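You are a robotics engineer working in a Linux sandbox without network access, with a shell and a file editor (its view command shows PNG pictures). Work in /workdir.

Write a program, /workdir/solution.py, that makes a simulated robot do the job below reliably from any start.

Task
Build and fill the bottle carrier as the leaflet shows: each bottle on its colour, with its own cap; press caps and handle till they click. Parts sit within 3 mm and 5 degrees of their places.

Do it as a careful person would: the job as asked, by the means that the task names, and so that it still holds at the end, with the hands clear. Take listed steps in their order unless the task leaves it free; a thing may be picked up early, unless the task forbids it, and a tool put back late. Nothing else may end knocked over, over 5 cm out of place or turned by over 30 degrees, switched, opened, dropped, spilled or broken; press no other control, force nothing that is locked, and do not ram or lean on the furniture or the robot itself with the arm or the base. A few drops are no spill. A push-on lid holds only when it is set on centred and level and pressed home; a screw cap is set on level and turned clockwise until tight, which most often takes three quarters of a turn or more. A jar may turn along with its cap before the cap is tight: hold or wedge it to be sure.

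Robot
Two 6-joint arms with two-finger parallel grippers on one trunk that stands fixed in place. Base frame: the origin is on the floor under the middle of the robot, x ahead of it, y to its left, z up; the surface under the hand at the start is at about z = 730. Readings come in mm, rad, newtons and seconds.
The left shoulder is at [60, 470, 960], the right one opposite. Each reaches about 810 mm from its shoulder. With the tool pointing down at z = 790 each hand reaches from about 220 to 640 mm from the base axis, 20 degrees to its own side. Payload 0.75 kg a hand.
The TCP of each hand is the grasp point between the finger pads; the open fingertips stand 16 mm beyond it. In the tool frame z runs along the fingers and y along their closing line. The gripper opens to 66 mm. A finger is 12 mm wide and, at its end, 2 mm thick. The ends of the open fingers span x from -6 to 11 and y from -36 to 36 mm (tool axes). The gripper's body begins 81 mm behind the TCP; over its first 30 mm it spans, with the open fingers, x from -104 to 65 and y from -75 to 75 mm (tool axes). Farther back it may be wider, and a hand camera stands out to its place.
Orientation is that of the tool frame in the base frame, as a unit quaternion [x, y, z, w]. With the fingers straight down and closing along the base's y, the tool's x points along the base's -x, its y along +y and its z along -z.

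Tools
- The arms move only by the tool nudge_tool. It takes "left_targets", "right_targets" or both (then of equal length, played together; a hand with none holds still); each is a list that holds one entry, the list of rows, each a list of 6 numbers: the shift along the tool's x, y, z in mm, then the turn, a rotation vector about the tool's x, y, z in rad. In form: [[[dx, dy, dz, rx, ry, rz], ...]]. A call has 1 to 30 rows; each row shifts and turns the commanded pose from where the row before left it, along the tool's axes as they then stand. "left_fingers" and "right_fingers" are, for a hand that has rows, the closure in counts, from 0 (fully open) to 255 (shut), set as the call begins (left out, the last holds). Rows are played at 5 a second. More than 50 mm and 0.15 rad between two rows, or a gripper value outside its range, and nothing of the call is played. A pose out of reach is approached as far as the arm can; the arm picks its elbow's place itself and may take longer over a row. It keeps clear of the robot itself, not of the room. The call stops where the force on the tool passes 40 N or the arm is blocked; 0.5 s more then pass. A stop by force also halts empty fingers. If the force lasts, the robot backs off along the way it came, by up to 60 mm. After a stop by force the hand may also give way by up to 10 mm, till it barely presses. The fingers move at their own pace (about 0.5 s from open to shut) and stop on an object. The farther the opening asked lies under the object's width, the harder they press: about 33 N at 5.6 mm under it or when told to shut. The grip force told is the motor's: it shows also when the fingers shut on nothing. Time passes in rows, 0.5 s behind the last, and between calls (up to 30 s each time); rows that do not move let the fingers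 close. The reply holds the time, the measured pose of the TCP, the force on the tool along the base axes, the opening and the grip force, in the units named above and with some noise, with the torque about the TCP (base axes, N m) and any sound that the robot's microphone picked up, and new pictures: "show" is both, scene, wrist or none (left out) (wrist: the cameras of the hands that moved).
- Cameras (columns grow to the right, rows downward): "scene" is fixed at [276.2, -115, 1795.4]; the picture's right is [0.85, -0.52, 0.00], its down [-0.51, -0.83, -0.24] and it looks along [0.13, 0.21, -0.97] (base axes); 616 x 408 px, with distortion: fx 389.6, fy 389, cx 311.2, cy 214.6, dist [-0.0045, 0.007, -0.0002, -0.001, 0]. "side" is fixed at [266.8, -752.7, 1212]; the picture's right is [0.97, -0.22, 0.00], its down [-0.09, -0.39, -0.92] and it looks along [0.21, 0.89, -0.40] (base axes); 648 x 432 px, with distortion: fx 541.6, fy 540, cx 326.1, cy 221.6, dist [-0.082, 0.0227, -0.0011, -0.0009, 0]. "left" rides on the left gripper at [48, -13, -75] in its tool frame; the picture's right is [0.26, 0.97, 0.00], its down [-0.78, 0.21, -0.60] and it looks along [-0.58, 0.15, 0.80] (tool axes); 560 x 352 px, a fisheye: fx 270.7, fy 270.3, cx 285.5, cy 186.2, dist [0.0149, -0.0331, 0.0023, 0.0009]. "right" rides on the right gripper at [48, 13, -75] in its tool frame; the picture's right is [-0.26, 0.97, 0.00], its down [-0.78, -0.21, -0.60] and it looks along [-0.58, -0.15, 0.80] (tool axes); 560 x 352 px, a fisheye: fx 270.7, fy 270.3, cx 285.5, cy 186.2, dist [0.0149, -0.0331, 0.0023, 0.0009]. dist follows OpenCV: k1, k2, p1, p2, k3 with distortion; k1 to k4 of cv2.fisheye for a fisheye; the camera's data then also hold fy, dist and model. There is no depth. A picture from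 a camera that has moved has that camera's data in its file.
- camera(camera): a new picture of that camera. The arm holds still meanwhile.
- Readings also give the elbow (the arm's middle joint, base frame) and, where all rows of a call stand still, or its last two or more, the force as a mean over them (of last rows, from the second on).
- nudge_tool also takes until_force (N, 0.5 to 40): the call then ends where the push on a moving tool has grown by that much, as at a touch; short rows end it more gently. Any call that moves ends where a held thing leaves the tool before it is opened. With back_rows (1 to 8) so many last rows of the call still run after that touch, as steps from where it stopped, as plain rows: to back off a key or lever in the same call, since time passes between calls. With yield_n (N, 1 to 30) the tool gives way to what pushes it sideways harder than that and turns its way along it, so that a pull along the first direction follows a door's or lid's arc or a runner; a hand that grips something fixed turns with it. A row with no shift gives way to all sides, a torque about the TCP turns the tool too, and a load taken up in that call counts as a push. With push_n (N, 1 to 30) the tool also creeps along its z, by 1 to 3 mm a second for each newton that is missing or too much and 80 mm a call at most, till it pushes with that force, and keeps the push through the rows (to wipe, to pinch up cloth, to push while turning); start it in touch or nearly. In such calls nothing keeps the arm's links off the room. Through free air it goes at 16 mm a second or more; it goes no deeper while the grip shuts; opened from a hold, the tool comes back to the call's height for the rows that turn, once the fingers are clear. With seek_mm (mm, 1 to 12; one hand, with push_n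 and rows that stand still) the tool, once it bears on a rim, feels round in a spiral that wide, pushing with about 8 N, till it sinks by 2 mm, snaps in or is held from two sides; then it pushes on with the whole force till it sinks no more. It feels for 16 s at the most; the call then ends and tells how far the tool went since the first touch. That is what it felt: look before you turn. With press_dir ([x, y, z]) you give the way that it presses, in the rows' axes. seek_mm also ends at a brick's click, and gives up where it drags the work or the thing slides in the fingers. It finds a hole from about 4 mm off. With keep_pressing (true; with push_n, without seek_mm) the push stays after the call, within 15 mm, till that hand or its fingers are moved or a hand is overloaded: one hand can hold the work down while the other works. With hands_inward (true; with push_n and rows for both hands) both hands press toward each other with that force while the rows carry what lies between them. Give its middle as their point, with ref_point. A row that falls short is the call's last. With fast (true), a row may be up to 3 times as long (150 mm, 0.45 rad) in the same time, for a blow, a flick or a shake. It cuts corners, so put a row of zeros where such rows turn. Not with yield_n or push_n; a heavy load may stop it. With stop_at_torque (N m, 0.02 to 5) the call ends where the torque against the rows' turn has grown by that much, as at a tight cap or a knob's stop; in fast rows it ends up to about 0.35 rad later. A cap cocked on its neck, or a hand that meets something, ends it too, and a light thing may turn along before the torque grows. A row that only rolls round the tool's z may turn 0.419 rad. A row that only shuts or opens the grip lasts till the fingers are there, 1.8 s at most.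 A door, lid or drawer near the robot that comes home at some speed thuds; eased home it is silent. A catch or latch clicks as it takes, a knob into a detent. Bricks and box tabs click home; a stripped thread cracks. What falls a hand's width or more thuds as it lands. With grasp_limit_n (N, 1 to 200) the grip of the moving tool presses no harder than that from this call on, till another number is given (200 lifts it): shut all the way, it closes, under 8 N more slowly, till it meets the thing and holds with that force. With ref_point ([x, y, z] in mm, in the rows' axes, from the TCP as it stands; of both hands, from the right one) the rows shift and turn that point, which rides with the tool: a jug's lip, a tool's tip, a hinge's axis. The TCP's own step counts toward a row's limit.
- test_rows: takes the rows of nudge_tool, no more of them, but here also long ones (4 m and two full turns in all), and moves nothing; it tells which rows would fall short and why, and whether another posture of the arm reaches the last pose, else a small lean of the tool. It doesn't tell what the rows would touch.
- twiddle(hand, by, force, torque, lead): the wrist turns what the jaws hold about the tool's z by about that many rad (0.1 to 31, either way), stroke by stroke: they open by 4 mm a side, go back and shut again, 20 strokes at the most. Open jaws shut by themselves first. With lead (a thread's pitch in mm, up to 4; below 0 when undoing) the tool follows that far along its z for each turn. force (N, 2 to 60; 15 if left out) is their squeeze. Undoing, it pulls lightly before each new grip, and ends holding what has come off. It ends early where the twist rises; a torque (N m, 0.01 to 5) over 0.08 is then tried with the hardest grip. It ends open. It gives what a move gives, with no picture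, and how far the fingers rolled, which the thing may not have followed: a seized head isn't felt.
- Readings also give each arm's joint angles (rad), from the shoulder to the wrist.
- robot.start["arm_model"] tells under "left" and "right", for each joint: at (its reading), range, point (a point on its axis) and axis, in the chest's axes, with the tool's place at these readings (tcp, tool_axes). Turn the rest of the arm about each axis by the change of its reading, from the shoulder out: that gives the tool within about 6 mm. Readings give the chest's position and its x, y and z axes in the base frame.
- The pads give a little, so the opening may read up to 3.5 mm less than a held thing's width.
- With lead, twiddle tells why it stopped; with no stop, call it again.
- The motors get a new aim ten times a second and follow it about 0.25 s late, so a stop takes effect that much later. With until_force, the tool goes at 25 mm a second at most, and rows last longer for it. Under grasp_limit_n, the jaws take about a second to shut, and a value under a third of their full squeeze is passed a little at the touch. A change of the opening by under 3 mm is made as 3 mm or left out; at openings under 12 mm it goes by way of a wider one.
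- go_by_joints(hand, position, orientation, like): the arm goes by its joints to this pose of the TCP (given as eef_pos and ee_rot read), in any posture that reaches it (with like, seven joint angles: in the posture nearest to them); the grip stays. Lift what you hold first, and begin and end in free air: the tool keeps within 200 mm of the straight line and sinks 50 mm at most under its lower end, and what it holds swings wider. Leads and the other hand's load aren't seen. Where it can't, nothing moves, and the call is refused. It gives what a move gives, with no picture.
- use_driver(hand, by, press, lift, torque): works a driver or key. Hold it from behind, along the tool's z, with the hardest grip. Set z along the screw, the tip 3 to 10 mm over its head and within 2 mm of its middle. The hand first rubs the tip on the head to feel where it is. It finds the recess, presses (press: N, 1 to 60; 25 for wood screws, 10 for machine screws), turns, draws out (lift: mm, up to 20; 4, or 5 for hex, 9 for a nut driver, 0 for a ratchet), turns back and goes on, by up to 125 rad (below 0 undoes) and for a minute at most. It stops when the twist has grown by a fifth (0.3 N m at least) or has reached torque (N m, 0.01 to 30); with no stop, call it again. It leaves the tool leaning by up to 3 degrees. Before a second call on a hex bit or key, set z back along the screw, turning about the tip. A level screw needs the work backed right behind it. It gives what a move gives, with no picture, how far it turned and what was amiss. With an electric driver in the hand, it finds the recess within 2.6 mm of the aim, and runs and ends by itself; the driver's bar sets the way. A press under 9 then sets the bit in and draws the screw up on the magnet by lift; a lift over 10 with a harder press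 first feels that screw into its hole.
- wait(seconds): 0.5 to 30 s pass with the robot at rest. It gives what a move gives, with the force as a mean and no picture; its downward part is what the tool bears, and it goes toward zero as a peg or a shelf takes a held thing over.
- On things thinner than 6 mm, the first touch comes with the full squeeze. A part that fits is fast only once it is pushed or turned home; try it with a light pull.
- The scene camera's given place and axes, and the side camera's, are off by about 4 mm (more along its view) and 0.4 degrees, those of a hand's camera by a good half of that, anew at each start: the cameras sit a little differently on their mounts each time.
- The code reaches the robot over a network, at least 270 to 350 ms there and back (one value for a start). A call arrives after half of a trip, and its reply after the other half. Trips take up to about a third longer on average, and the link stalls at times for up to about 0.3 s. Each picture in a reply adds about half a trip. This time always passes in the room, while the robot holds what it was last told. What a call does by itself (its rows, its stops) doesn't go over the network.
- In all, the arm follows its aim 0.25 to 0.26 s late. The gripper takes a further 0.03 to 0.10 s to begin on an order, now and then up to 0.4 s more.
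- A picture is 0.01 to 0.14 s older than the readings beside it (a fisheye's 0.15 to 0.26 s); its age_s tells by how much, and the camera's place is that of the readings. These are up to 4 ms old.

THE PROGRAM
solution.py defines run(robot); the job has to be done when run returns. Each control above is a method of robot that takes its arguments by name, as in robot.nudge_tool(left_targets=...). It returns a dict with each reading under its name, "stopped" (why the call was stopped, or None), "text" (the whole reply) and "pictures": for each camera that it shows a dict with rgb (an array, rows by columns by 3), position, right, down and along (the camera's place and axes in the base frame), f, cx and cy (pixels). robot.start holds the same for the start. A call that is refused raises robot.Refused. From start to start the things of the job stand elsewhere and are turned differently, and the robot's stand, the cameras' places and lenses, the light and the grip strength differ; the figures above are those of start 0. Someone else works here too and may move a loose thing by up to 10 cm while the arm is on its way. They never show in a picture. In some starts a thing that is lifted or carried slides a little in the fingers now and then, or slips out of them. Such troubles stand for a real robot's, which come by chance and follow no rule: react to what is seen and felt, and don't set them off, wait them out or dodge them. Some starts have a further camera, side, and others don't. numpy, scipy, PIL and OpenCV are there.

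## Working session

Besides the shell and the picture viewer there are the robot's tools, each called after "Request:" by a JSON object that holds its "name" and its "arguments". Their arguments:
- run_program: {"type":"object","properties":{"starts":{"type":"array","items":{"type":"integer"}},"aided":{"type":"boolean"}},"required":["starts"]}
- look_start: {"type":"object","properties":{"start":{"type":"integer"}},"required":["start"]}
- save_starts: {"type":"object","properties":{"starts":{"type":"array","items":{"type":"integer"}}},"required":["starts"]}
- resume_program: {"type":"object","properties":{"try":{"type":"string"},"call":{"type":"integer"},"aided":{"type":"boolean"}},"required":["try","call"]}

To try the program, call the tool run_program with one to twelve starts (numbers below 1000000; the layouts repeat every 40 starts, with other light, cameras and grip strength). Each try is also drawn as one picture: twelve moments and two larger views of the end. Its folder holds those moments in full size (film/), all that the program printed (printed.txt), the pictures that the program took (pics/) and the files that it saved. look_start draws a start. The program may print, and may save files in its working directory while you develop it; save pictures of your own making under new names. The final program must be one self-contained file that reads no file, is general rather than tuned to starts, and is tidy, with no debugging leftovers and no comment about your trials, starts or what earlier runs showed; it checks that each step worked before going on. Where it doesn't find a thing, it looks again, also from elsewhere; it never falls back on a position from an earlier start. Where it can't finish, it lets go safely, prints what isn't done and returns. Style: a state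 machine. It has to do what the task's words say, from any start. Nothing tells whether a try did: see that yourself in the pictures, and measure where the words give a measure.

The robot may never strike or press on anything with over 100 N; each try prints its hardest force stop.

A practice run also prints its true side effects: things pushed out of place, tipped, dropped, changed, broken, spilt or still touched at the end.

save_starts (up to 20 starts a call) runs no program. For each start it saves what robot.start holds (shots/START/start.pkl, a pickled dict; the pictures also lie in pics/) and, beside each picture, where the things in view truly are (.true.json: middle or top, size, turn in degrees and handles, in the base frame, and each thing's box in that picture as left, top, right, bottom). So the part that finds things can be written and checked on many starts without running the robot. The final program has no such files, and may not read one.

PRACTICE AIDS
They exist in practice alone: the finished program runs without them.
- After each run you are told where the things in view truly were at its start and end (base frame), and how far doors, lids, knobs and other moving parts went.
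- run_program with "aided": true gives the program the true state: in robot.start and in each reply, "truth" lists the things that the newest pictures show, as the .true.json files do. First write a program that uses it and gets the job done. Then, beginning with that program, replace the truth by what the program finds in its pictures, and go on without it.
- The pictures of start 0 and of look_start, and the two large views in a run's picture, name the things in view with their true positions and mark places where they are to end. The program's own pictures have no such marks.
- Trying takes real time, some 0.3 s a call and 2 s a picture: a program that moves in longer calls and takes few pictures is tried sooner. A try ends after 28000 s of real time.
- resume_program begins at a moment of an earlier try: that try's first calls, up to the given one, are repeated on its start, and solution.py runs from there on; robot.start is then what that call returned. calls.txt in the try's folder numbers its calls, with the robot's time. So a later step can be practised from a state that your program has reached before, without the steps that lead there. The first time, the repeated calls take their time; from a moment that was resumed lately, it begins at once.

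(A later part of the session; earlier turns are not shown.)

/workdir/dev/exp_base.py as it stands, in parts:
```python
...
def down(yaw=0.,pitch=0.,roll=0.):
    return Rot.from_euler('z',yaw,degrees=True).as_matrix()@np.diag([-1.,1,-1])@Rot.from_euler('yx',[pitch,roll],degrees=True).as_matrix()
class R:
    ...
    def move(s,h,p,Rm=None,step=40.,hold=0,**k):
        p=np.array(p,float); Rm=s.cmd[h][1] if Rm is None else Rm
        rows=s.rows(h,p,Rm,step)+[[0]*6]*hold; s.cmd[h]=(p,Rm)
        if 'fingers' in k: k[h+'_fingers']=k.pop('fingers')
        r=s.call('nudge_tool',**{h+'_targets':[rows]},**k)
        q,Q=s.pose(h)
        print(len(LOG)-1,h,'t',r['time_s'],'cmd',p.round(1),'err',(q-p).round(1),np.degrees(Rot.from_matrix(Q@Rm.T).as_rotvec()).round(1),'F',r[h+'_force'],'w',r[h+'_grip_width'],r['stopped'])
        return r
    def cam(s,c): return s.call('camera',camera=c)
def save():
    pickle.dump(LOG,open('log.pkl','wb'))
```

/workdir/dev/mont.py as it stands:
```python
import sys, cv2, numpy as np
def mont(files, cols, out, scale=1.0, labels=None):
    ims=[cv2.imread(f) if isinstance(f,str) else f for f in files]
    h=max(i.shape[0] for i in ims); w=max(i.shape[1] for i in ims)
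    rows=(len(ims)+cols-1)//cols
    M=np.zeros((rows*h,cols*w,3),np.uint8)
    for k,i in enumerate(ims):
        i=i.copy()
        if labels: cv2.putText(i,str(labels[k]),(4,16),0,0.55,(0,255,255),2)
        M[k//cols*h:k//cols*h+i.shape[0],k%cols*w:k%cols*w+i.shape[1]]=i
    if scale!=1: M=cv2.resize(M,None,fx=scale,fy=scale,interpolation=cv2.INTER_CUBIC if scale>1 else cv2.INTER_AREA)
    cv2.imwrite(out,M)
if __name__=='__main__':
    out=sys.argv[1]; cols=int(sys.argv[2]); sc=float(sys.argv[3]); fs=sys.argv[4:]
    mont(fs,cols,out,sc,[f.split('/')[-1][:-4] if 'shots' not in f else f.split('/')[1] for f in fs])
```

```bash
cd /workdir; ls -R runs/003_start0 | head -80; cut -c1-400 runs/003_start0/printed.txt | head -70; cat runs/003_start0/calls.txt | cut -c1-200
```

```text
runs/003_start0:
calls.txt
film
film.png
log.pkl
pics
printed.txt
solution.py

runs/003_start0/film:
00_0s.png
01_0s.png
02_3s.png
03_3s.png
04_10s.png
05_10s.png
06_16s.png
07_16s.png
08_22s.png
09_22s.png
10_26s.png
11_26s.png

runs/003_start0/pics:
000_left.json
000_left.png
000_right.json
000_right.png
000_scene.json
000_scene.png
000_side.json
000_side.png
002_right.json
002_right.png
003_scene.json
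003_scene.png
004_right.json
004_right.png
005_right.json
005_right.png
006_right.json
006_right.png
007_right.json
007_right.png
009_right.json
009_right.png
011_right.json
011_right.png
013_right.json
013_right.png
014_right.json
014_right.png
016_right.json
016_right.png
017_right.json
017_right.png
/workdir/runs/003_start0 ['.link', 'solution.py', 'printed.txt', 'pics'] ['Refused', '__class__', '__copy__', '__deepcopy__', '__delattr__', '__dict__', '__dir__', '__doc__', '__eq__', '__firstlineno__', '__format__', '__ge__', '__getattr__', '__getattribute__', '__getstate__', '__gt__', '__hash__', '__init__', '__init_subclass__', '__le__', '__lt__', '__module__', '__ne__', '__new__', '__reduce__
1 left t 1.3 cmd [ 350.  400. 1050.] err [ 3.3 -1.7 -1.9] [ 0.  -0.1  0. ] F [4.6, -1.0, 0.7] w 66.0 None
time_s: 1.3
left_eef_pos: [353.3, 398.3, 1048.1]
left_ee_rot: [0.0, 1.0, 0.0, 0.001]
left_force: [4.6, -1.0, 0.7]
left_torque: [-0.05, -0.13, -0.02]
left_grip_width: 66.0
left_gripper_force: 0.0
left_joint angles: [0.241, -0.188, 0.0, 1.819, 0.0, 1.51, 0.239]
left_elbow: [62.2, 469.1, 1266.0]
right_eef_pos: [281.4, -62.4, 1045.8]
right_ee_rot: [-0.003, 1.0, -0.006, -0.004]
right_force: [-0.4, -2.8, -1.5]
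right_torque: [0.1, -0.03, -0.01]
right_grip_width: 66.0
right_gripper_force: 0.1
right_joint angles: [1.072, 0.387, 0.0, 1.082, 0.002, 1.688, 1.066]
right_elbow: [140.8, -322.0, 1215.0]
left joints allow a turn about the tool's z of: [3.142, -2.793]
chest position: [-0.1, -0.2, 960.0]
chest axes: [[1.0, 0.0, 0.0], [0.0, 1.0, 0.0], [0.0, 0.0, 1.0]]
2 right t 2.9 cmd [ 480.   60. 1000.] err [-103.9  -64.    24.6] [-0.1 10.9  0.1] F [-1.2, -2.0, 0.5] w 66.0 None
time_s: 2.9
left_eef_pos: [352.3, 399.3, 1048.2]
left_ee_rot: [0.0, 1.0, -0.002, 0.0]
left_force: [4.7, -1.1, 1.5]
left_torque: [0.0, -0.08, 0.03]
left_grip_width: 66.0
left_gripper_force: 0.1
left_joint angles: [0.236, -0.192, 0.0, 1.822, 0.003, 1.511, 0.234]
left_elbow: [61.0, 470.0, 1266.0]
right_eef_pos: [376.1, -4.0, 1024.6]
right_ee_rot: [-0.001, 0.997, -0.001, 0.079]
right_force: [-1.2, -2.0, 0.5]
right_torque: [0.12, 0.0, 0.03]
right_grip_width: 66.0
right_gripper_force: 0.1
right_joint angles: [1.023, 0.909, 0.0, 0.234, -0.143, 1.915, 0.967]
right_elbow: [202.0, -236.9, 1097.2]
right hand out of reach, approached as far as the arm can: row 3 (row 3: the arm is stretched; short by 6.0 mm and 0.0 rad)
right joints allow a turn about the tool's z of: [2.094, -4.014]
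chest position: [-0.1, -0.2, 960.0]
chest axes: [[1.0, 0.0, 0.0], [0.0, 1.0, 0.0], [0.0, 0.0, 1.0]]
dict_keys(['stopped', 'text', 'time_s', 'left_eef_pos', 'left_ee_rot', 'left_force', 'left_torque', 'left_grip_width', 'left_gripper_force', 'left_joint angles', 'left_elbow', 'right_eef_pos', 'right_ee_rot', 'right_force', 'right_torque', 'right_grip_width', 'right_gripper_force', 'right_joint angles', 'right_elbow', 'right hand out of reach, approached as far as the arm can', "right joints allow
taken
dict_keys(['stopped', 'text', 'taken', 'truth', 'pictures'])
[{'name': 'plywood carrier base', 'centre': [528.0, 112.0, 755.0], 'size': [239.0, 153.0, 50.0], 'yaw': -91.0, 'tilt': 0, 'foot_top_z': [730.0, 780.0]}, {'name': 'long divider', 'centre': [578.0, -170.0, 766.0], 'size': [186.0, 5.0, 60.0], 'yaw': -88.0, 'tilt': 0, 'foot_top_z': [736.0, 796.0]}, {'name': 'short divider', 'centre': [522.0, -127.0, 766.0], 'size': [126.0, 5.0, 60.0], 'yaw': -88.0, 't
4 right t 4.8 cmd [580.  20. 980.] err [-150.3  -51.5   23.9] [-0.5 11.2 -0.7] F [-1.0, -1.5, 1.3] w 66.0 None
5 right t 6.1 cmd [580. 140. 980.] err [-151.8 -169.4   22.9] [-0.4 11.1 -0.3] F [-0.5, -1.0, 1.8] w 66.0 None
6 right t 8.3 cmd [430. 112. 900.] err [-163.2 -168.6   43.8] [-1.  10.9  0.2] F [1.8, 4.3, -0.6] w 66.0 None
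7 right t 9.7 cmd [460. 112. 840.] err [-177.3 -169.    51. ] [ 0.1 10.4  0.2] F [0.7, 0.3, 1.8] w 66.0 None
8 right t 11.2 cmd [400. 112. 800.] err [-185.5 -171.3   50.5] [-0.9 11.1  0.3] F [2.3, 5.3, 0.4] w 66.0 None
9 right t 12.8 cmd [430. 112. 900.] err [-164.3 -172.4   48.2] [-0.2 10.3 -0.2] F [-1.9, -2.3, -0.8] w 66.0 None
10 right t 16.4 cmd [528.   0. 900.] err [-167.6 -169.1   26.1] [-0.4 11.8  0.1] F [3.7, 4.5, -0.6] w 66.0 None
11 right t 17.8 cmd [528.  20. 850.] err [-176.1 -169.2   38.3] [ 0.3 10.4  0.5] F [0.5, -0.5, 1.1] w 66.0 None
12 right t 21.6 cmd [ 430. -170.  900.] err [-164.6 -167.2   51.4] [ 0.3 11.   0.3] F [2.9, 1.0, -0.2] w 66.0 None
13 right t 23.3 cmd [ 430. -250.  830.] err [-177.5 -167.4   53.6] [ 0.7 11.1 -0.2] F [3.0, 0.6, -0.5] w 66.0 None
14 right t 25.2 cmd [ 430. -250.  900.] err [-167.2 -171.7   46.2] [ 0.6 11.3  0.2] F [0.4, 1.8, -3.8] w 0.0 None
1 1.3 s nudge_tool
2 2.9 s nudge_tool
3 3.5 s camera
4 4.8 s nudge_tool
5 6.1 s nudge_tool
6 8.3 s nudge_tool
7 9.7 s nudge_tool
8 11.2 s nudge_tool
9 12.8 s nudge_tool
10 16.4 s nudge_tool
11 17.8 s nudge_tool
12 21.6 s nudge_tool
13 23.3 s nudge_tool
14 25.2 s nudge_tool
```

```bash
cd /workdir; python3 dev/mont.py view/a.png 3 1 runs/003_start0/pics/{004,005,007,009,011,013,014,016,017}_right.png
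python3 - <<'E'
import pickle,numpy as np
from scipy.spatial.transform import Rotation as Rot
np.set_printoptions(suppress=True,precision=2,linewidth=200)
def fkm(m,q):
    R=np.eye(3);t=np.zeros(3)
    for a,p,d in zip(m['axis'],m['point'],np.array(q)-m['at']):
        a=np.array(a);p=np.array(p)
        if not a.any(): continue
        Ri=Rot.from_rotvec(a/np.linalg.norm(a)*d).as_matrix()
        t=t+R@(p-Ri@p);R=R@Ri
    return R@np.array(m['tcp'])+t,R@np.array(m['tool_axes']).T
for s in [0,1,2,3,24]:
    d=pickle.load(open(f'shots/{s}/start.pkl','rb'))
    print(d['chest position'],d['chest axes'])
    for h in('left','right'):
        m=d['arm_model'][h]
        p,R=fkm(m,np.zeros(7)); print(h,p,R.ravel(),m['point'][1])
        p,R=fkm(m,[0,0,0,np.pi/2,0,0,0]); print(h,p,R.ravel())
L=pickle.load(open('runs/003_start0/log.pkl','rb'))
m=L[0][2]['arm_model']['right']
for n,k,r,c in L[1:]:
    if 'time_s' in r:
        p,R=fkm(m,r['right_joint angles']); print(p+r['chest position']-r['right_eef_pos'],np.degrees(Rot.from_matrix(R@Rot.from_quat(r['right_ee_rot']).as_matrix().T).as_rotvec()),r['right_joint angles'])
E
```

```text
[-0.1, -0.2, 960.0] [[1.0, -0.0002, 0.0], [0.0002, 1.0, 0.0], [0.0, 0.0, 1.0]]
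left [119.5  469.96 799.82] [ 1.  0. -0. -0.  1. -0.  0. -0.  1.] [60.0, 470.0, 0.0]
left [619.29 469.98 300.03] [ 0. -0.  1. -0.  1.  0. -1. -0.  0.]
right [ 119.39 -470.02  799.7 ] [ 1. -0. -0.  0.  1. -0.  0.  0.  1.] [60.0, -470.0, 0.0]
right [ 619.2  -469.99  300.17] [ 0.  0.  1.  0.  1.  0. -1.  0.  0.]
[-0.0, 0.1, 959.9] [[1.0, -0.0002, 0.0], [0.0002, 1.0, 0.0], [0.0, 0.0, 1.0]]
left [119.46 470.01 799.74] [ 1.  0. -0. -0.  1. -0.  0.  0.  1.] [60.0, 470.0, 0.0]
left [619.27 470.03 300.01] [ 0.  0.  1. -0.  1. -0. -1. -0.  0.]
right [ 119.55 -470.02  799.77] [ 1. -0. -0.  0.  1. -0.  0.  0.  1.] [60.0, -470.0, 0.0]
right [ 619.27 -469.98  299.98] [ 0. -0.  1.  0.  1.  0. -1.  0.  0.]
[-0.0, -0.2, 960.1] [[1.0, -0.0002, 0.0], [0.0002, 1.0, 0.0], [0.0, 0.0, 1.0]]
left [119.4  469.98 799.66] [ 1.  0. -0. -0.  1. -0.  0.  0.  1.] [60.0, 470.0, 0.0]
left [619.24 469.99 300.11] [ 0.  0.  1. -0.  1. -0. -1. -0.  0.]
right [ 119.44 -470.04  799.85] [ 1. -0. -0.  0.  1. -0.  0.  0.  1.] [60.0, -470.0, 0.0]
right [ 619.42 -470.09  300.07] [ 0.  0.  1.  0.  1. -0. -1.  0.  0.]
[-0.0, -0.0, 960.0] [[1.0, -0.0002, 0.0], [0.0002, 1.0, 0.0], [0.0, 0.0, 1.0]]
left [119.47 470.01 799.76] [ 1.  0. -0. -0.  1. -0.  0. -0.  1.] [60.0, 470.0, 0.0]
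left [619.26 470.04 300.06] [ 0. -0.  1. -0.  1.  0. -1. -0.  0.]
right [ 119.48 -469.94  799.77] [ 1. -0. -0.  0.  1. -0.  0.  0.  1.] [60.0, -470.0, 0.0]
right [ 619.26 -469.89  300.1 ] [ 0. -0.  1.  0.  1.  0. -1.  0.  0.]
[0.1, -0.2, 959.9] [[1.0, -0.0002, 0.0], [0.0002, 1.0, 0.0], [0.0, 0.0, 1.0]]
left [119.42 470.01 799.78] [ 1.  0. -0. -0.  1.  0.  0.  0.  1.] [60.0, 470.0, 0.0]
left [619.27 470.   300.14] [ 0.  0.  1. -0.  1.  0. -1. -0.  0.]
right [ 119.54 -469.99  799.78] [ 1. -0. -0.  0.  1. -0.  0.  0.  1.] [60.0, -470.0, 0.0]
right [ 619.28 -469.98  299.99] [ 0.  0.  1.  0.  1. -0. -1.  0.  0.]
[ 0.03 -0.39  0.35] [-0.03  0.02 -0.03] [1.072, 0.387, 0.0, 1.082, 0.002, 1.688, 1.066]
[-0.53 -0.29 -0.01] [ 0.    0.04 -0.04] [1.023, 0.909, 0.0, 0.234, -0.143, 1.915, 0.967]
[ 0.17 -0.24  0.6 ] [ 0.11 -0.21 -0.03] [0.915, 0.951, 0.0, 0.223, -0.136, 1.876, 0.878]
[-0.33  0.37  0.74] [ 0.16 -0.08  0.07] [0.92, 0.956, 0.0, 0.216, -0.134, 1.876, 0.876]
[-0.29 -0.25 -0.09] [0.01 0.08 0.03] [1.04, 0.473, 0.0, 1.3, 0.157, 1.484, 1.012]
[-0.56 -0.12 -0.5 ] [ 0.03  0.02 -0.02] [1.011, 0.536, 0.0, 1.377, 0.161, 1.328, 0.96]
[ 0.2  -0.31 -0.23] [-0.04  0.03 -0.04] [1.204, 0.456, 0.0, 1.651, 0.016, 1.058, 1.19]
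[ 0.24 -0.51  0.03] [-0.05 -0.03 -0.09] [1.038, 0.443, 0.0, 1.332, 0.154, 1.464, 1.019]
[-0.07 -0.32  0.34] [-0.08 -0.12 -0.04] [0.726, 0.394, 0.0, 1.489, 0.129, 1.419, -0.876]
[-0.16 -0.4   0.22] [ 0.   -0.06  0.  ] [0.773, 0.445, 0.0, 1.538, 0.134, 1.288, -0.853]
[ 0.02 -0.02  0.15] [ 0.05 -0.08  0.04] [0.496, -0.192, 0.0, 2.168, 0.099, 1.333, 0.457]
[ 0.05 -0.13 -0.14] [-0.02  0.12 -0.01] [0.25, -0.314, 0.0, 2.531, 0.021, 0.944, 0.241]
[-0.13 -0.13  0.19] [0.01 0.01 0.02] [0.22, -0.412, 0.0, 2.368, 0.016, 1.206, 0.211]
```

View /workdir/view/a.png

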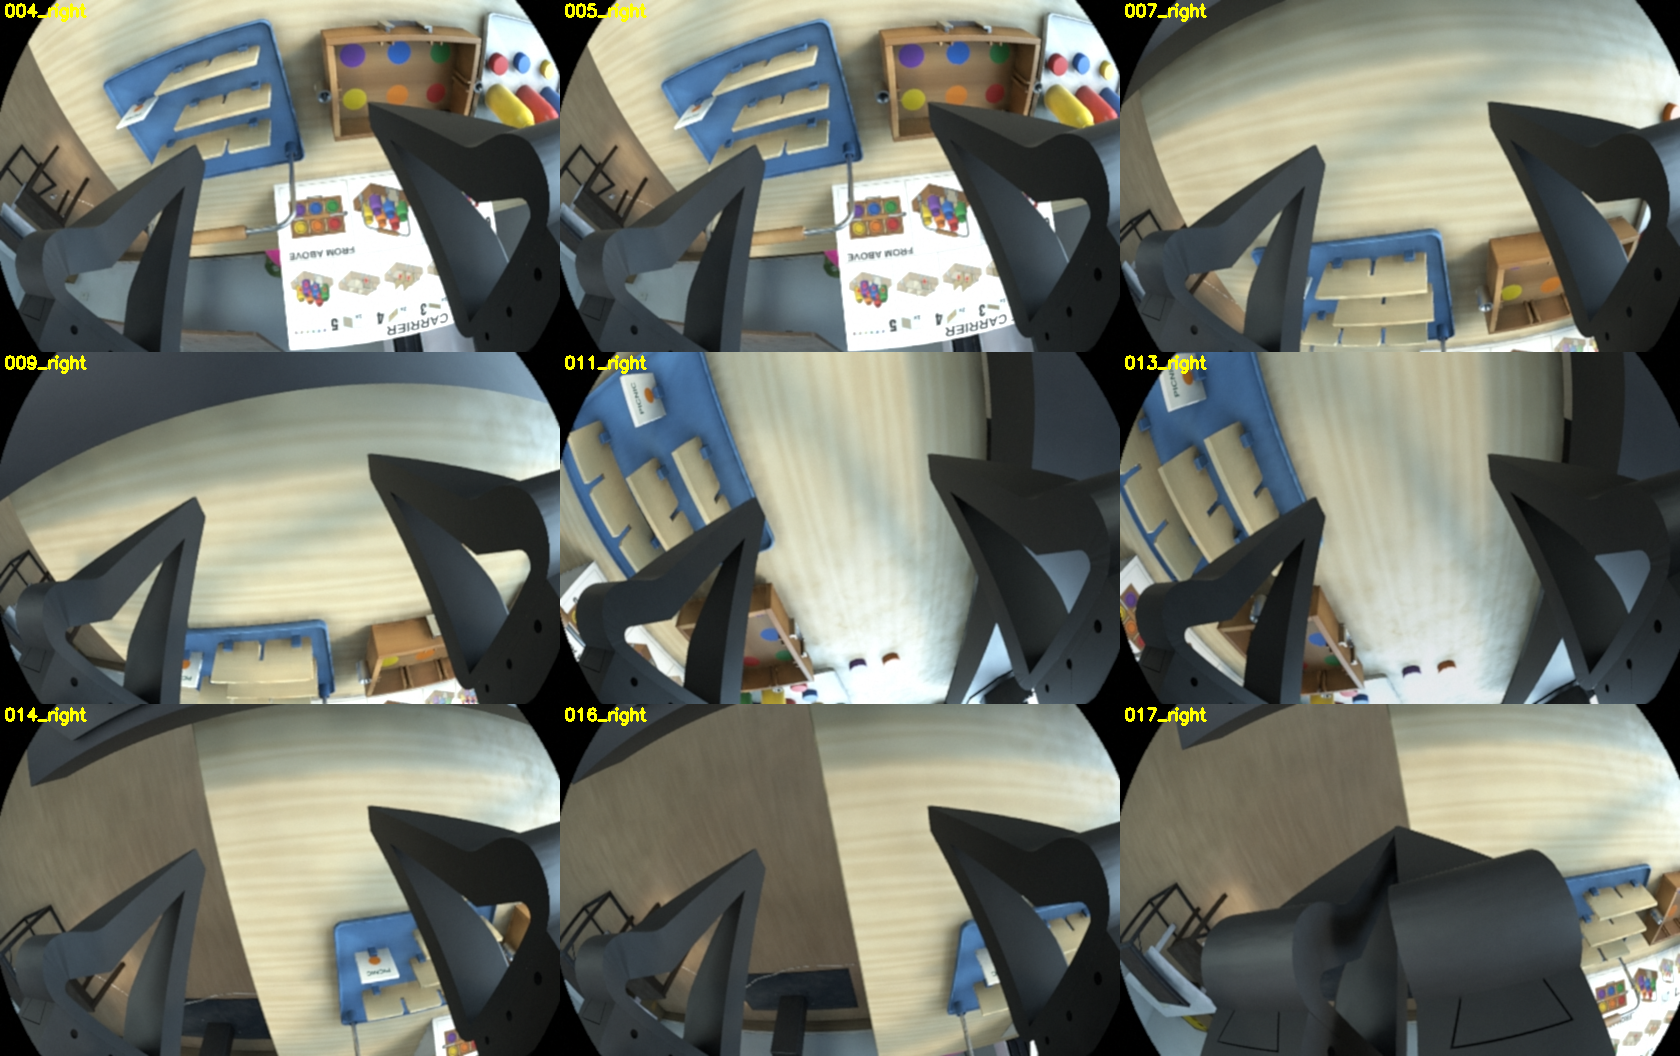

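```bash
cd /workdir; cat >> dev/exp_base.py <<'E'
SH={'left':np.array([60.,470,960]),'right':np.array([60.,-470,960])}
def Rz(a): c,s=np.cos(a),np.sin(a); return np.array([[c,-s,0],[s,c,0],[0,0,1.]])
def Ry(a): c,s=np.cos(a),np.sin(a); return np.array([[c,0,s],[0,1.,0],[-s,0,c]])
def Rx(a): c,s=np.cos(a),np.sin(a); return np.array([[1.,0,0],[0,c,-s],[0,s,c]])
def fk(h,q):
    s=-1 if h=='left' else 1
    q=[q[0],q[1],*q[-4:]]
    A=Rz(s*q[0])@Ry(q[1]); p=SH[h]+A@[59.5,0,300]; A=A@Ry(q[2])@Rz(s*q[3]); p=p+A@[0,0,300]; A=A@Ry(q[4])@Rz(s*q[5])
    return p+A@[0,0,199.8],A
def ik(h,p,Rm):
    s=-1 if h=='left' else 1
    w=np.array(p)-199.8*Rm[:,2]-SH[h]; d=np.linalg.norm(w); L1=np.hypot(59.5,300); a0=np.arctan2(59.5,300)
    if d>L1+300: return None,d
    q0=np.arctan2(w[1],w[0]); e=np.arccos((d*d-L1*L1-300*300)/(2*L1*300))
    q1=np.arctan2(np.hypot(w[0],w[1]),w[2])-np.arctan2(300*np.sin(e),L1+300*np.cos(e))-a0; q3=e+a0
    M=(Rz(q0)@Ry(q1+q3)).T@Rm
    q5=np.arccos(np.clip(M[2,2],-1,1)); q4=np.arctan2(M[1,2],M[0,2]); q6=np.arctan2(M[2,1],-M[2,0])
    return np.array([s*q0,q1,0,q3,s*q4,q5,s*q6]),d
CAMP={'left':np.array([48.,-13,-75]),'right':np.array([48.,13,-75])}
def lookpose(h,cam,yaw,pitch):
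    Rm=down(yaw,pitch); return np.array(cam,float)-Rm@CAMP[h],Rm
E
cat > dev/e2.py <<'E'
def run(robot):
    try:
        r=R(robot)
        def go(h,p,Rm,**k):
            q,d=ik(h,p,Rm)
            if q is None or d>600 or q[5]>2.15: print('skip',p,d,q); return
            return r.move(h,p,Rm,hold=1,**k)
        go('right',[250,-300,1000],down(0))
        for i in range(3): r.move('right',r.cmd['right'][0])
        go('left',[500,250,1000],down(-30,-20),show='wrist')
        go('left',[620,200,990],down(-20,-40),show='wrist')
        go('left',[660,230,960],down(0,-35),show='wrist')
        go('left',[660,120,960],down(-20,-45),show='wrist')
        go('left',[500,150,920],down(-30,-10),show='wrist')
        go('left',[500,130,860],down(-30,-10),show='wrist')
        go('left',[470,112,830],down(0,0),show='wrist')
        go('left',[430,112,800],down(0,-20),show='wrist')
        go('left',[520,140,860],down(-90,0),show='wrist')
        go('left',[520,140,820],down(-90,0),show='wrist')
        go('left',[520,80,820],down(-90,-25),show='wrist')
        go('left',[500,200,920],down(0,0),show='wrist')
        go('left',[560,299,900],down(0,0),show='wrist')
        go('left',[500,330,830],down(0,0),show='wrist')
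        go('left',[319,287,780],down(0,0),show='wrist')
        go('left',[350,100,950],down(-90,-30))
        go('right',[300,-120,950],down(0,0))
        r.cam('left');r.cam('side');r.cam('scene')
        go('right',[300,-120,950],down(90,0),fingers=255)
        r.cam('left');r.cam('side');r.cam('scene')
        go('left',[350,300,950],down(0,0))
        go('right',[480,-170,950],down(0,0),show='wrist',fingers=0)
        go('right',[480,-170,870],down(0,-10),show='wrist')
        go('right',[450,-250,830],down(0,-15),show='wrist')
        go('right',[450,-330,900],down(0,-15))
        go('right',[560,-330,900],down(90,-15),show='wrist')
        go('right',[600,-330,950],down(60,-25),show='wrist')
        for i in range(16):
            r.move('right',r.cmd['right'][0]+[-1,0,0])
        for i in range(16):
            r.move('right',r.cmd['right'][0]+[1,0,0])
    finally: save()
E
cat dev/exp_base.py dev/e2.py > solution.py
```

```text
(no output)
```

Request:
{"name": "run_program", "arguments": {"starts": [0]}}

```text
start 0: the program ran to its end; ended at 105 s after 67 calls; force stops 0; side effects: none; picture: runs/004_start0/film.png
truly, at the start (base frame, mm): plywood carrier base middle [528.0, 112.0, 755.0], turned -91.0 degrees; long divider middle [578.0, -170.0, 766.0], turned -88.0 degrees; short divider middle [522.0, -127.0, 766.0], turned -88.0 degrees; short divider middle [467.0, -128.0, 766.0], turned -88.0 degrees; picnic name plate middle [496.0, -250.0, 765.0], turned -88.0 degrees; red juice bottle middle [575.0, 375.0, 789.0], turned -90.0 degrees; orange juice bottle middle [652.0, 451.0, 789.0], turned -90.0 degrees; yellow juice bottle middle [575.0, 299.0, 789.0], turned -90.0 degrees; green juice bottle middle [652.0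, 299.0, 789.0], turned -90.0 degrees; blue juice bottle middle [575.0, 451.0, 789.0], turned -90.0 degrees; purple juice bottle middle [652.0, 375.0, 789.0], turned -90.0 degrees; red juice cap middle [513.0, 287.0, 744.0], turned -90.0 degrees; orange juice cap middle [319.0, 287.0, 738.0], turned -78.0 degrees; yellow juice cap middle [513.0, 427.0, 744.0], turned -90.0 degrees; green juice cap middle [465.0, 463.0, 744.0], turned -90.0 degrees; blue juice cap middle [507.0, 345.0, 744.0], turned -23.0 degrees
truly, at the end (base frame, mm): plywood carrier base middle [528.0, 112.0, 755.0], turned -91.0 degrees; long divider middle [578.0, -170.0, 766.0], turned -88.0 degrees; short divider middle [522.0, -127.0, 766.0], turned -88.0 degrees; short divider middle [467.0, -128.0, 766.0], turned -88.0 degrees; picnic name plate middle [496.0, -250.0, 765.0], turned -88.0 degrees; red juice bottle middle [575.0, 375.0, 789.0], turned -90.0 degrees; orange juice bottle middle [652.0, 451.0, 789.0], turned -90.0 degrees; yellow juice bottle middle [575.0, 299.0, 789.0], turned -90.0 degrees; green juice bottle middle [652.0, 299.0, 789.0], turned -90.0 degrees; blue juice bottle middle [575.0, 451.0, 789.0], turned -90.0 degrees; purple juice bottle middle [652.0, 375.0, 789.0], turned -90.0 degrees; red juice cap middle [513.0, 287.0, 744.0], turned -90.0 degrees; orange juice cap middle [319.0, 287.0, 738.0], turned -78.0 degrees; yellow juice cap middle [513.0, 427.0, 744.0], turned -90.0 degrees; green juice cap middle [465.0, 463.0, 744.0], turned -90.0 degrees; blue juice cap middle [507.0, 345.0, 744.0], turned -23.0 degrees
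950.] err [ -0.4  -0.5 -14.1] [ 0.4  1.9 -0.1] F [7.9, 0.7, 0.3] w 66.0 None
46 right t 82.7 cmd [ 589. -330.  950.] err [ -0.5  -0.6 -13.7] [ 0.4  1.9 -0.1] F [8.4, -0.1, 0.2] w 66.0 None
47 right t 83.7 cmd [ 588. -330.  950.] err [ -0.9  -0.7 -14.9] [ 0.4  1.9 -0.1] F [7.7, 1.0, -0.4] w 66.0 None
48 right t 84.8 cmd [ 587. -330.  950.] err [ -1.2  -0.9 -14.3] [ 0.4  1.9 -0.1] F [7.8, 0.9, -0.6] w 66.0 None
49 right t 85.8 cmd [ 586. -330.  950.] err [ -0.8  -0.9 -13.5] [ 0.4  1.9 -0.1] F [8.4, -0.1, -0.3] w 66.0 None
50 right t 86.9 cmd [ 585. -330.  950.] err [ -0.9  -1.2 -13.9] [ 0.4  1.9 -0.1] F [7.6, 1.7, -0.1] w 66.0 None
51 right t 87.9 cmd [ 584. -330.  950.] err [ -2.   -1.4 -13.3] [ 0.4  1.9 -0.1] F [7.9, 0.7, -0.6] w 66.0 None
52 right t 89.0 cmd [ 585. -330.  950.] err [ -3.   -1.3 -13.1] [ 0.4  1.9 -0.1] F [2.6, 0.4, -0.3] w 66.0 None
53 right t 90.0 cmd [ 586. -330.  950.] err [ -3.9  -1.3 -12.8] [ 0.4  1.8 -0.1] F [1.4, 0.4, -2.1] w 66.0 None
54 right t 91.0 cmd [ 587. -330.  950.] err [ -4.3  -1.2 -12.2] [ 0.4  1.7 -0.1] F [-1.5, -0.2, -1.8] w 66.0 None
55 right t 92.0 cmd [ 588. -330.  950.] err [-3.8 -0.8 -9.4] [ 0.5  1.3 -0. ] F [-3.3, -0.6, -1.5] w 66.0 None
56 right t 93.1 cmd [ 589. -330.  950.] err [-3.9 -0.6 -7.5] [ 0.5  1.2 -0. ] F [-3.2, -0.4, -1.8] w 66.0 None
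57 right t 94.1 cmd [ 590. -330.  950.] err [-3.6 -0.3 -5.1] [0.6 1.  0. ] F [-4.3, -1.3, -1.2] w 66.0 None
58 right t 95.2 cmd [ 591. -330.  950.] err [-2.6  0.1 -1.9] [0.7 0.4 0.1] F [-5.8, -1.0, -0.5] w 66.0 None
59 right t 96.2 cmd [ 592. -330.  950.] err [-3.4  0.1 -1.8] [0.6 0.4 0.2] F [-5.7, -0.3, -1.4] w 66.0 None
60 right t 97.2 cmd [ 593. -330.  950.] err [-3.4  0.4 -1.3] [0.7 0.4 0.1] F [-5.6, 0.3, 0.3] w 66.0 None
61 right t 98.3 cmd [ 594. -330.  950.] err [-3.4  0.5 -1.1] [0.7 0.4 0.1] F [-5.9, 0.4, -0.2] w 66.0 None
62 right t 99.3 cmd [ 595. -330.  950.] err [-3.1  0.9 -1.4] [0.8 0.5 0.1] F [-6.1, -0.5, -1.0] w 66.0 None
63 right t 100.4 cmd [ 596. -330.  950.] err [-2.6  1.  -1. ] [0.7 0.5 0.2] F [-6.5, -1.2, -0.9] w 66.0 None
64 right t 101.4 cmd [ 597. -330.  950.] err [-2.7  1.  -1.8] [0.8 0.5 0.1] F [-6.2, -1.8, -1.4] w 66.0 None
65 right t 102.4 cmd [ 598. -330.  950.] err [-2.8  1.  -1.5] [0.8 0.5 0.1] F [-6.6, -1.1, -1.2] w 66.0 None
66 right t 103.5 cmd [ 599. -330.  950.] err [-2.5  1.3 -2.1] [0.8 0.5 0.1] F [-5.4, -1.1, -1.1] w 66.0 None
67 right t 104.5 cmd [ 600. -330.  950.] err [-3.   1.4 -1.8] [0.7 0.5 0.2] F [-6.1, -0.4, -1.0] w 66.0 None
```

```bash
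cd /workdir; head -42 runs/004_start0/printed.txt | cut -c1-140; ls runs/004_start0/pics/*.png | xargs -n1 basename | tr '\n' ' '
```

```text
1 right t 2.3 cmd [ 250. -300. 1000.] err [-0.2  0.4  1.1] [ 0.   0.5 -0.1] F [3.6, 3.3, 1.0] w 66.0 None
2 right t 3.3 cmd [ 250. -300. 1000.] err [-0.3  0.3  1. ] [ 0.   0.5 -0.1] F [2.6, 2.9, 0.8] w 66.0 None
3 right t 4.4 cmd [ 250. -300. 1000.] err [-0.4  0.3  0.9] [ 0.   0.5 -0.1] F [2.9, 3.1, 0.5] w 66.0 None
4 right t 5.4 cmd [ 250. -300. 1000.] err [-0.4  0.2  0.8] [ 0.   0.5 -0.1] F [2.1, 2.2, 0.9] w 66.0 None
5 left t 7.7 cmd [ 500.  250. 1000.] err [-1.1  2.5 -0.4] [0.4 0.5 0.3] F [-4.9, 3.0, -1.3] w 66.0 None
6 left t 9.7 cmd [620. 200. 990.] err [-1.8  3.5 -1.3] [0.5 0.8 0.3] F [-5.1, 3.8, -0.3] w 66.0 None
7 left t 11.6 cmd [660. 230. 960.] err [-3.  -0.3  0.4] [0.1 0.2 0. ] F [-7.5, 4.1, -1.2] w 66.0 None
8 left t 13.6 cmd [660. 120. 960.] err [-1.4  1.4 -2.6] [0.6 0.6 0.5] F [-7.1, 4.5, -0.5] w 66.0 None
9 left t 16.1 cmd [500. 150. 920.] err [  3.6   1.4 -11. ] [0.7 0.8 0.1] F [6.2, -4.3, -1.0] w 66.0 None
10 left t 17.7 cmd [500. 130. 860.] err [1.4 0.4 4.3] [-0.  -0.3 -0. ] F [-0.9, 0.5, 2.0] w 66.0 None
11 left t 19.9 cmd [470. 112. 830.] err [2.  2.1 1.4] [ 0.3 -0.3 -0.1] F [-4.4, 3.1, 0.1] w 66.0 None
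12 left t 21.7 cmd [430. 112. 800.] err [ 1.   2.2 -9.9] [ 1.5  0.7 -0.1] F [4.0, -4.8, -2.7] w 66.0 None
13 left t 25.9 cmd [520. 140. 860.] err [-0.1  0.  -0.3] [ 0.2 -0.1 -0. ] F [-8.2, 5.6, -0.3] w 66.0 None
14 left t 27.3 cmd [520. 140. 820.] err [ 2.3 -1.9  3.5] [-0.1 -0.6 -0. ] F [1.7, -1.0, 2.0] w 66.0 None
15 left t 29.3 cmd [520.  80. 820.] err [ -2.6   1.5 -15.8] [ 1.4  1.  -0.1] F [7.1, -4.3, -2.2] w 66.0 None
16 left t 33.3 cmd [500. 200. 920.] err [ -2.6   0.3 -15.2] [ 1.3  1.4 -0.5] F [0.9, -0.5, -2.2] w 66.0 None
17 left t 35.1 cmd [560. 299. 900.] err [-2.6  2.6 -0.1] [0.2 0.  0.3] F [-6.9, 2.8, -1.1] w 66.0 None
18 left t 37.0 cmd [500. 330. 830.] err [-0.1 -0.1 -7.6] [0.3 0.8 0. ] F [4.7, -3.0, -2.8] w 66.0 None
19 left t 39.1 cmd [319. 287. 780.] err [ 0.4 -1.5 -3.4] [0.3 0.  0. ] F [2.7, -2.5, -2.0] w 66.0 None
20 left t 43.2 cmd [350. 100. 950.] err [ 1.3  2.8 -0.5] [ 0.7 -0.4  0.3] F [-2.8, 3.7, -1.7] w 66.0 None
21 right t 45.2 cmd [ 300. -120.  950.] err [-0.4 -0.5  1.2] [0.2 0.2 0. ] F [-2.8, -3.2, -1.0] w 66.0 None
25 right t 50.6 cmd [ 300. -120.  950.] err [-0.2  0.   1.2] [ 0.1  0.1 -0.3] F [0.4, -0.6, 0.0] w 0.0 None
29 left t 56.0 cmd [350. 300. 950.] err [ 1.8 -0.5 -3.6] [ 0.2  0.2 -0.3] F [2.2, -1.6, -1.6] w 66.0 None
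30 right t 59.8 cmd [ 480. -170.  950.] err [-1.2  0.8  0.3] [0.3 0.3 0.3] F [-5.5, -3.7, -1.3] w 66.0 None
31 right t 61.4 cmd [ 480. -170.  870.] err [-0.6  3.5 -6.4] [-0.1  1.2 -0.1] F [4.1, 3.2, -0.2] w 66.0 None
32 right t 63.2 cmd [ 450. -250.  830.] err [-1.4  1.5 -7.6] [-0.1  1.3  0.1] F [3.8, 3.1, -2.2] w 66.0 None
33 right t 65.0 cmd [ 450. -330.  900.] err [-0.7  1.4 -6.3] [0.2 0.7 0. ] F [3.8, 1.6, -1.3] w 66.0 None
34 right t 68.9 cmd [ 560. -330.  900.] err [-2.8  2.3 -1.9] [ 0.6  0.2 -0.2] F [-6.0, -2.2, 0.1] w 66.0 None
35 right t 71.1 cmd [ 600. -330.  950.] err [ -4.6   0.8 -18.7] [0.2 2.6 0.3] F [2.1, 0.5, -1.9] w 66.0 None
36 right t 72.2 cmd [ 599. -330.  950.] err [ -3.1   1.  -16.9] [0.3 2.4 0.3] F [3.4, 0.5, -1.0] w 66.0 None
37 right t 73.3 cmd [ 598. -330.  950.] err [ -1.7   0.7 -14.7] [0.4 2.  0.3] F [6.9, 1.6, 0.5] w 66.0 None
38 right t 74.3 cmd [ 597. -330.  950.] err [ -1.9   0.4 -14.3] [0.4 1.9 0.2] F [7.7, 1.1, -0.1] w 66.0 None
39 right t 75.4 cmd [ 596. -330.  950.] err [ -0.9   0.4 -14.2] [0.4 1.9 0.2] F [7.6, 0.2, -0.9] w 66.0 None
40 right t 76.4 cmd [ 595. -330.  950.] err [ -1.    0.5 -14.2] [0.4 1.9 0. ] F [8.3, 0.7, -0.1] w 66.0 None
41 right t 77.5 cmd [ 594. -330.  950.] err [ -1.5   0.  -13.6] [0.4 1.9 0. ] F [6.6, 1.1, 0.9] w 66.0 None
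42 right t 78.5 cmd [ 593. -330.  950.] err [ -1.4   0.  -13.7] [0.4 1.9 0.2] F [8.1, 2.0, 0.3] w 66.0 None
43 right t 79.5 cmd [ 592. -330.  950.] err [ -1.1  -0.4 -13.6] [0.4 1.8 0. ] F [7.7, -0.1, 0.4] w 66.0 None
44 right t 80.6 cmd [ 591. -330.  950.] err [ -0.8  -0.5 -13.3] [0.4 1.8 0. ] F [7.5, 1.8, -1.0] w 66.0 None
45 right t 81.6 cmd [ 590. -330.  950.] err [ -0.4  -0.5 -14.1] [ 0.4  1.9 -0.1] F [7.9, 0.7, 0.3] w 66.0 None
46 right t 82.7 cmd [ 589. -330.  950.] err [ -0.5  -0.6 -13.7] [ 0.4  1.9 -0.1] F [8.4, -0.1, 0.2] w 66.0 None
47 right t 83.7 cmd [ 588. -330.  950.] err [ -0.9  -0.7 -14.9] [ 0.4  1.9 -0.1] F [7.7, 1.0, -0.4] w 66.0 None
48 right t 84.8 cmd [ 587. -330.  950.] err [ -1.2  -0.9 -14.3] [ 0.4  1.9 -0.1] F [7.8, 0.9, -0.6] w 66.0 None
000_left.png 000_right.png 000_scene.png 000_side.png 006_left.png 007_left.png 008_left.png 010_left.png 011_left.png 012_left.png 014_left.png 015_left.png 016_left.png 018_left.png 019_left.png 020_left.png 022_left.png 023_left.png 024_left.png 029_left.png 030_side.png 031_scene.png 033_left.png 034_side.png 035_scene.png 037_right.png 039_right.png 040_right.png 043_right.png 044_right.png 
```

```bash
cd /workdir; python3 - <<'E'
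import cv2,sys
sys.path.insert(0,'dev')
from mont import mont
P='runs/004_start0/pics/'
mont([cv2.imread(P+f'{n}_left.png')[::-1,::-1] for n in ['007','008','010','006']],2,'view/a.png',1.7)
mont([P+f'{n}_left.png' for n in ['012','014','015','016','018','019']],2,'view/b.png',1.7,['012','014','015','016','018','019'])
E
```

```text
(no output)
```

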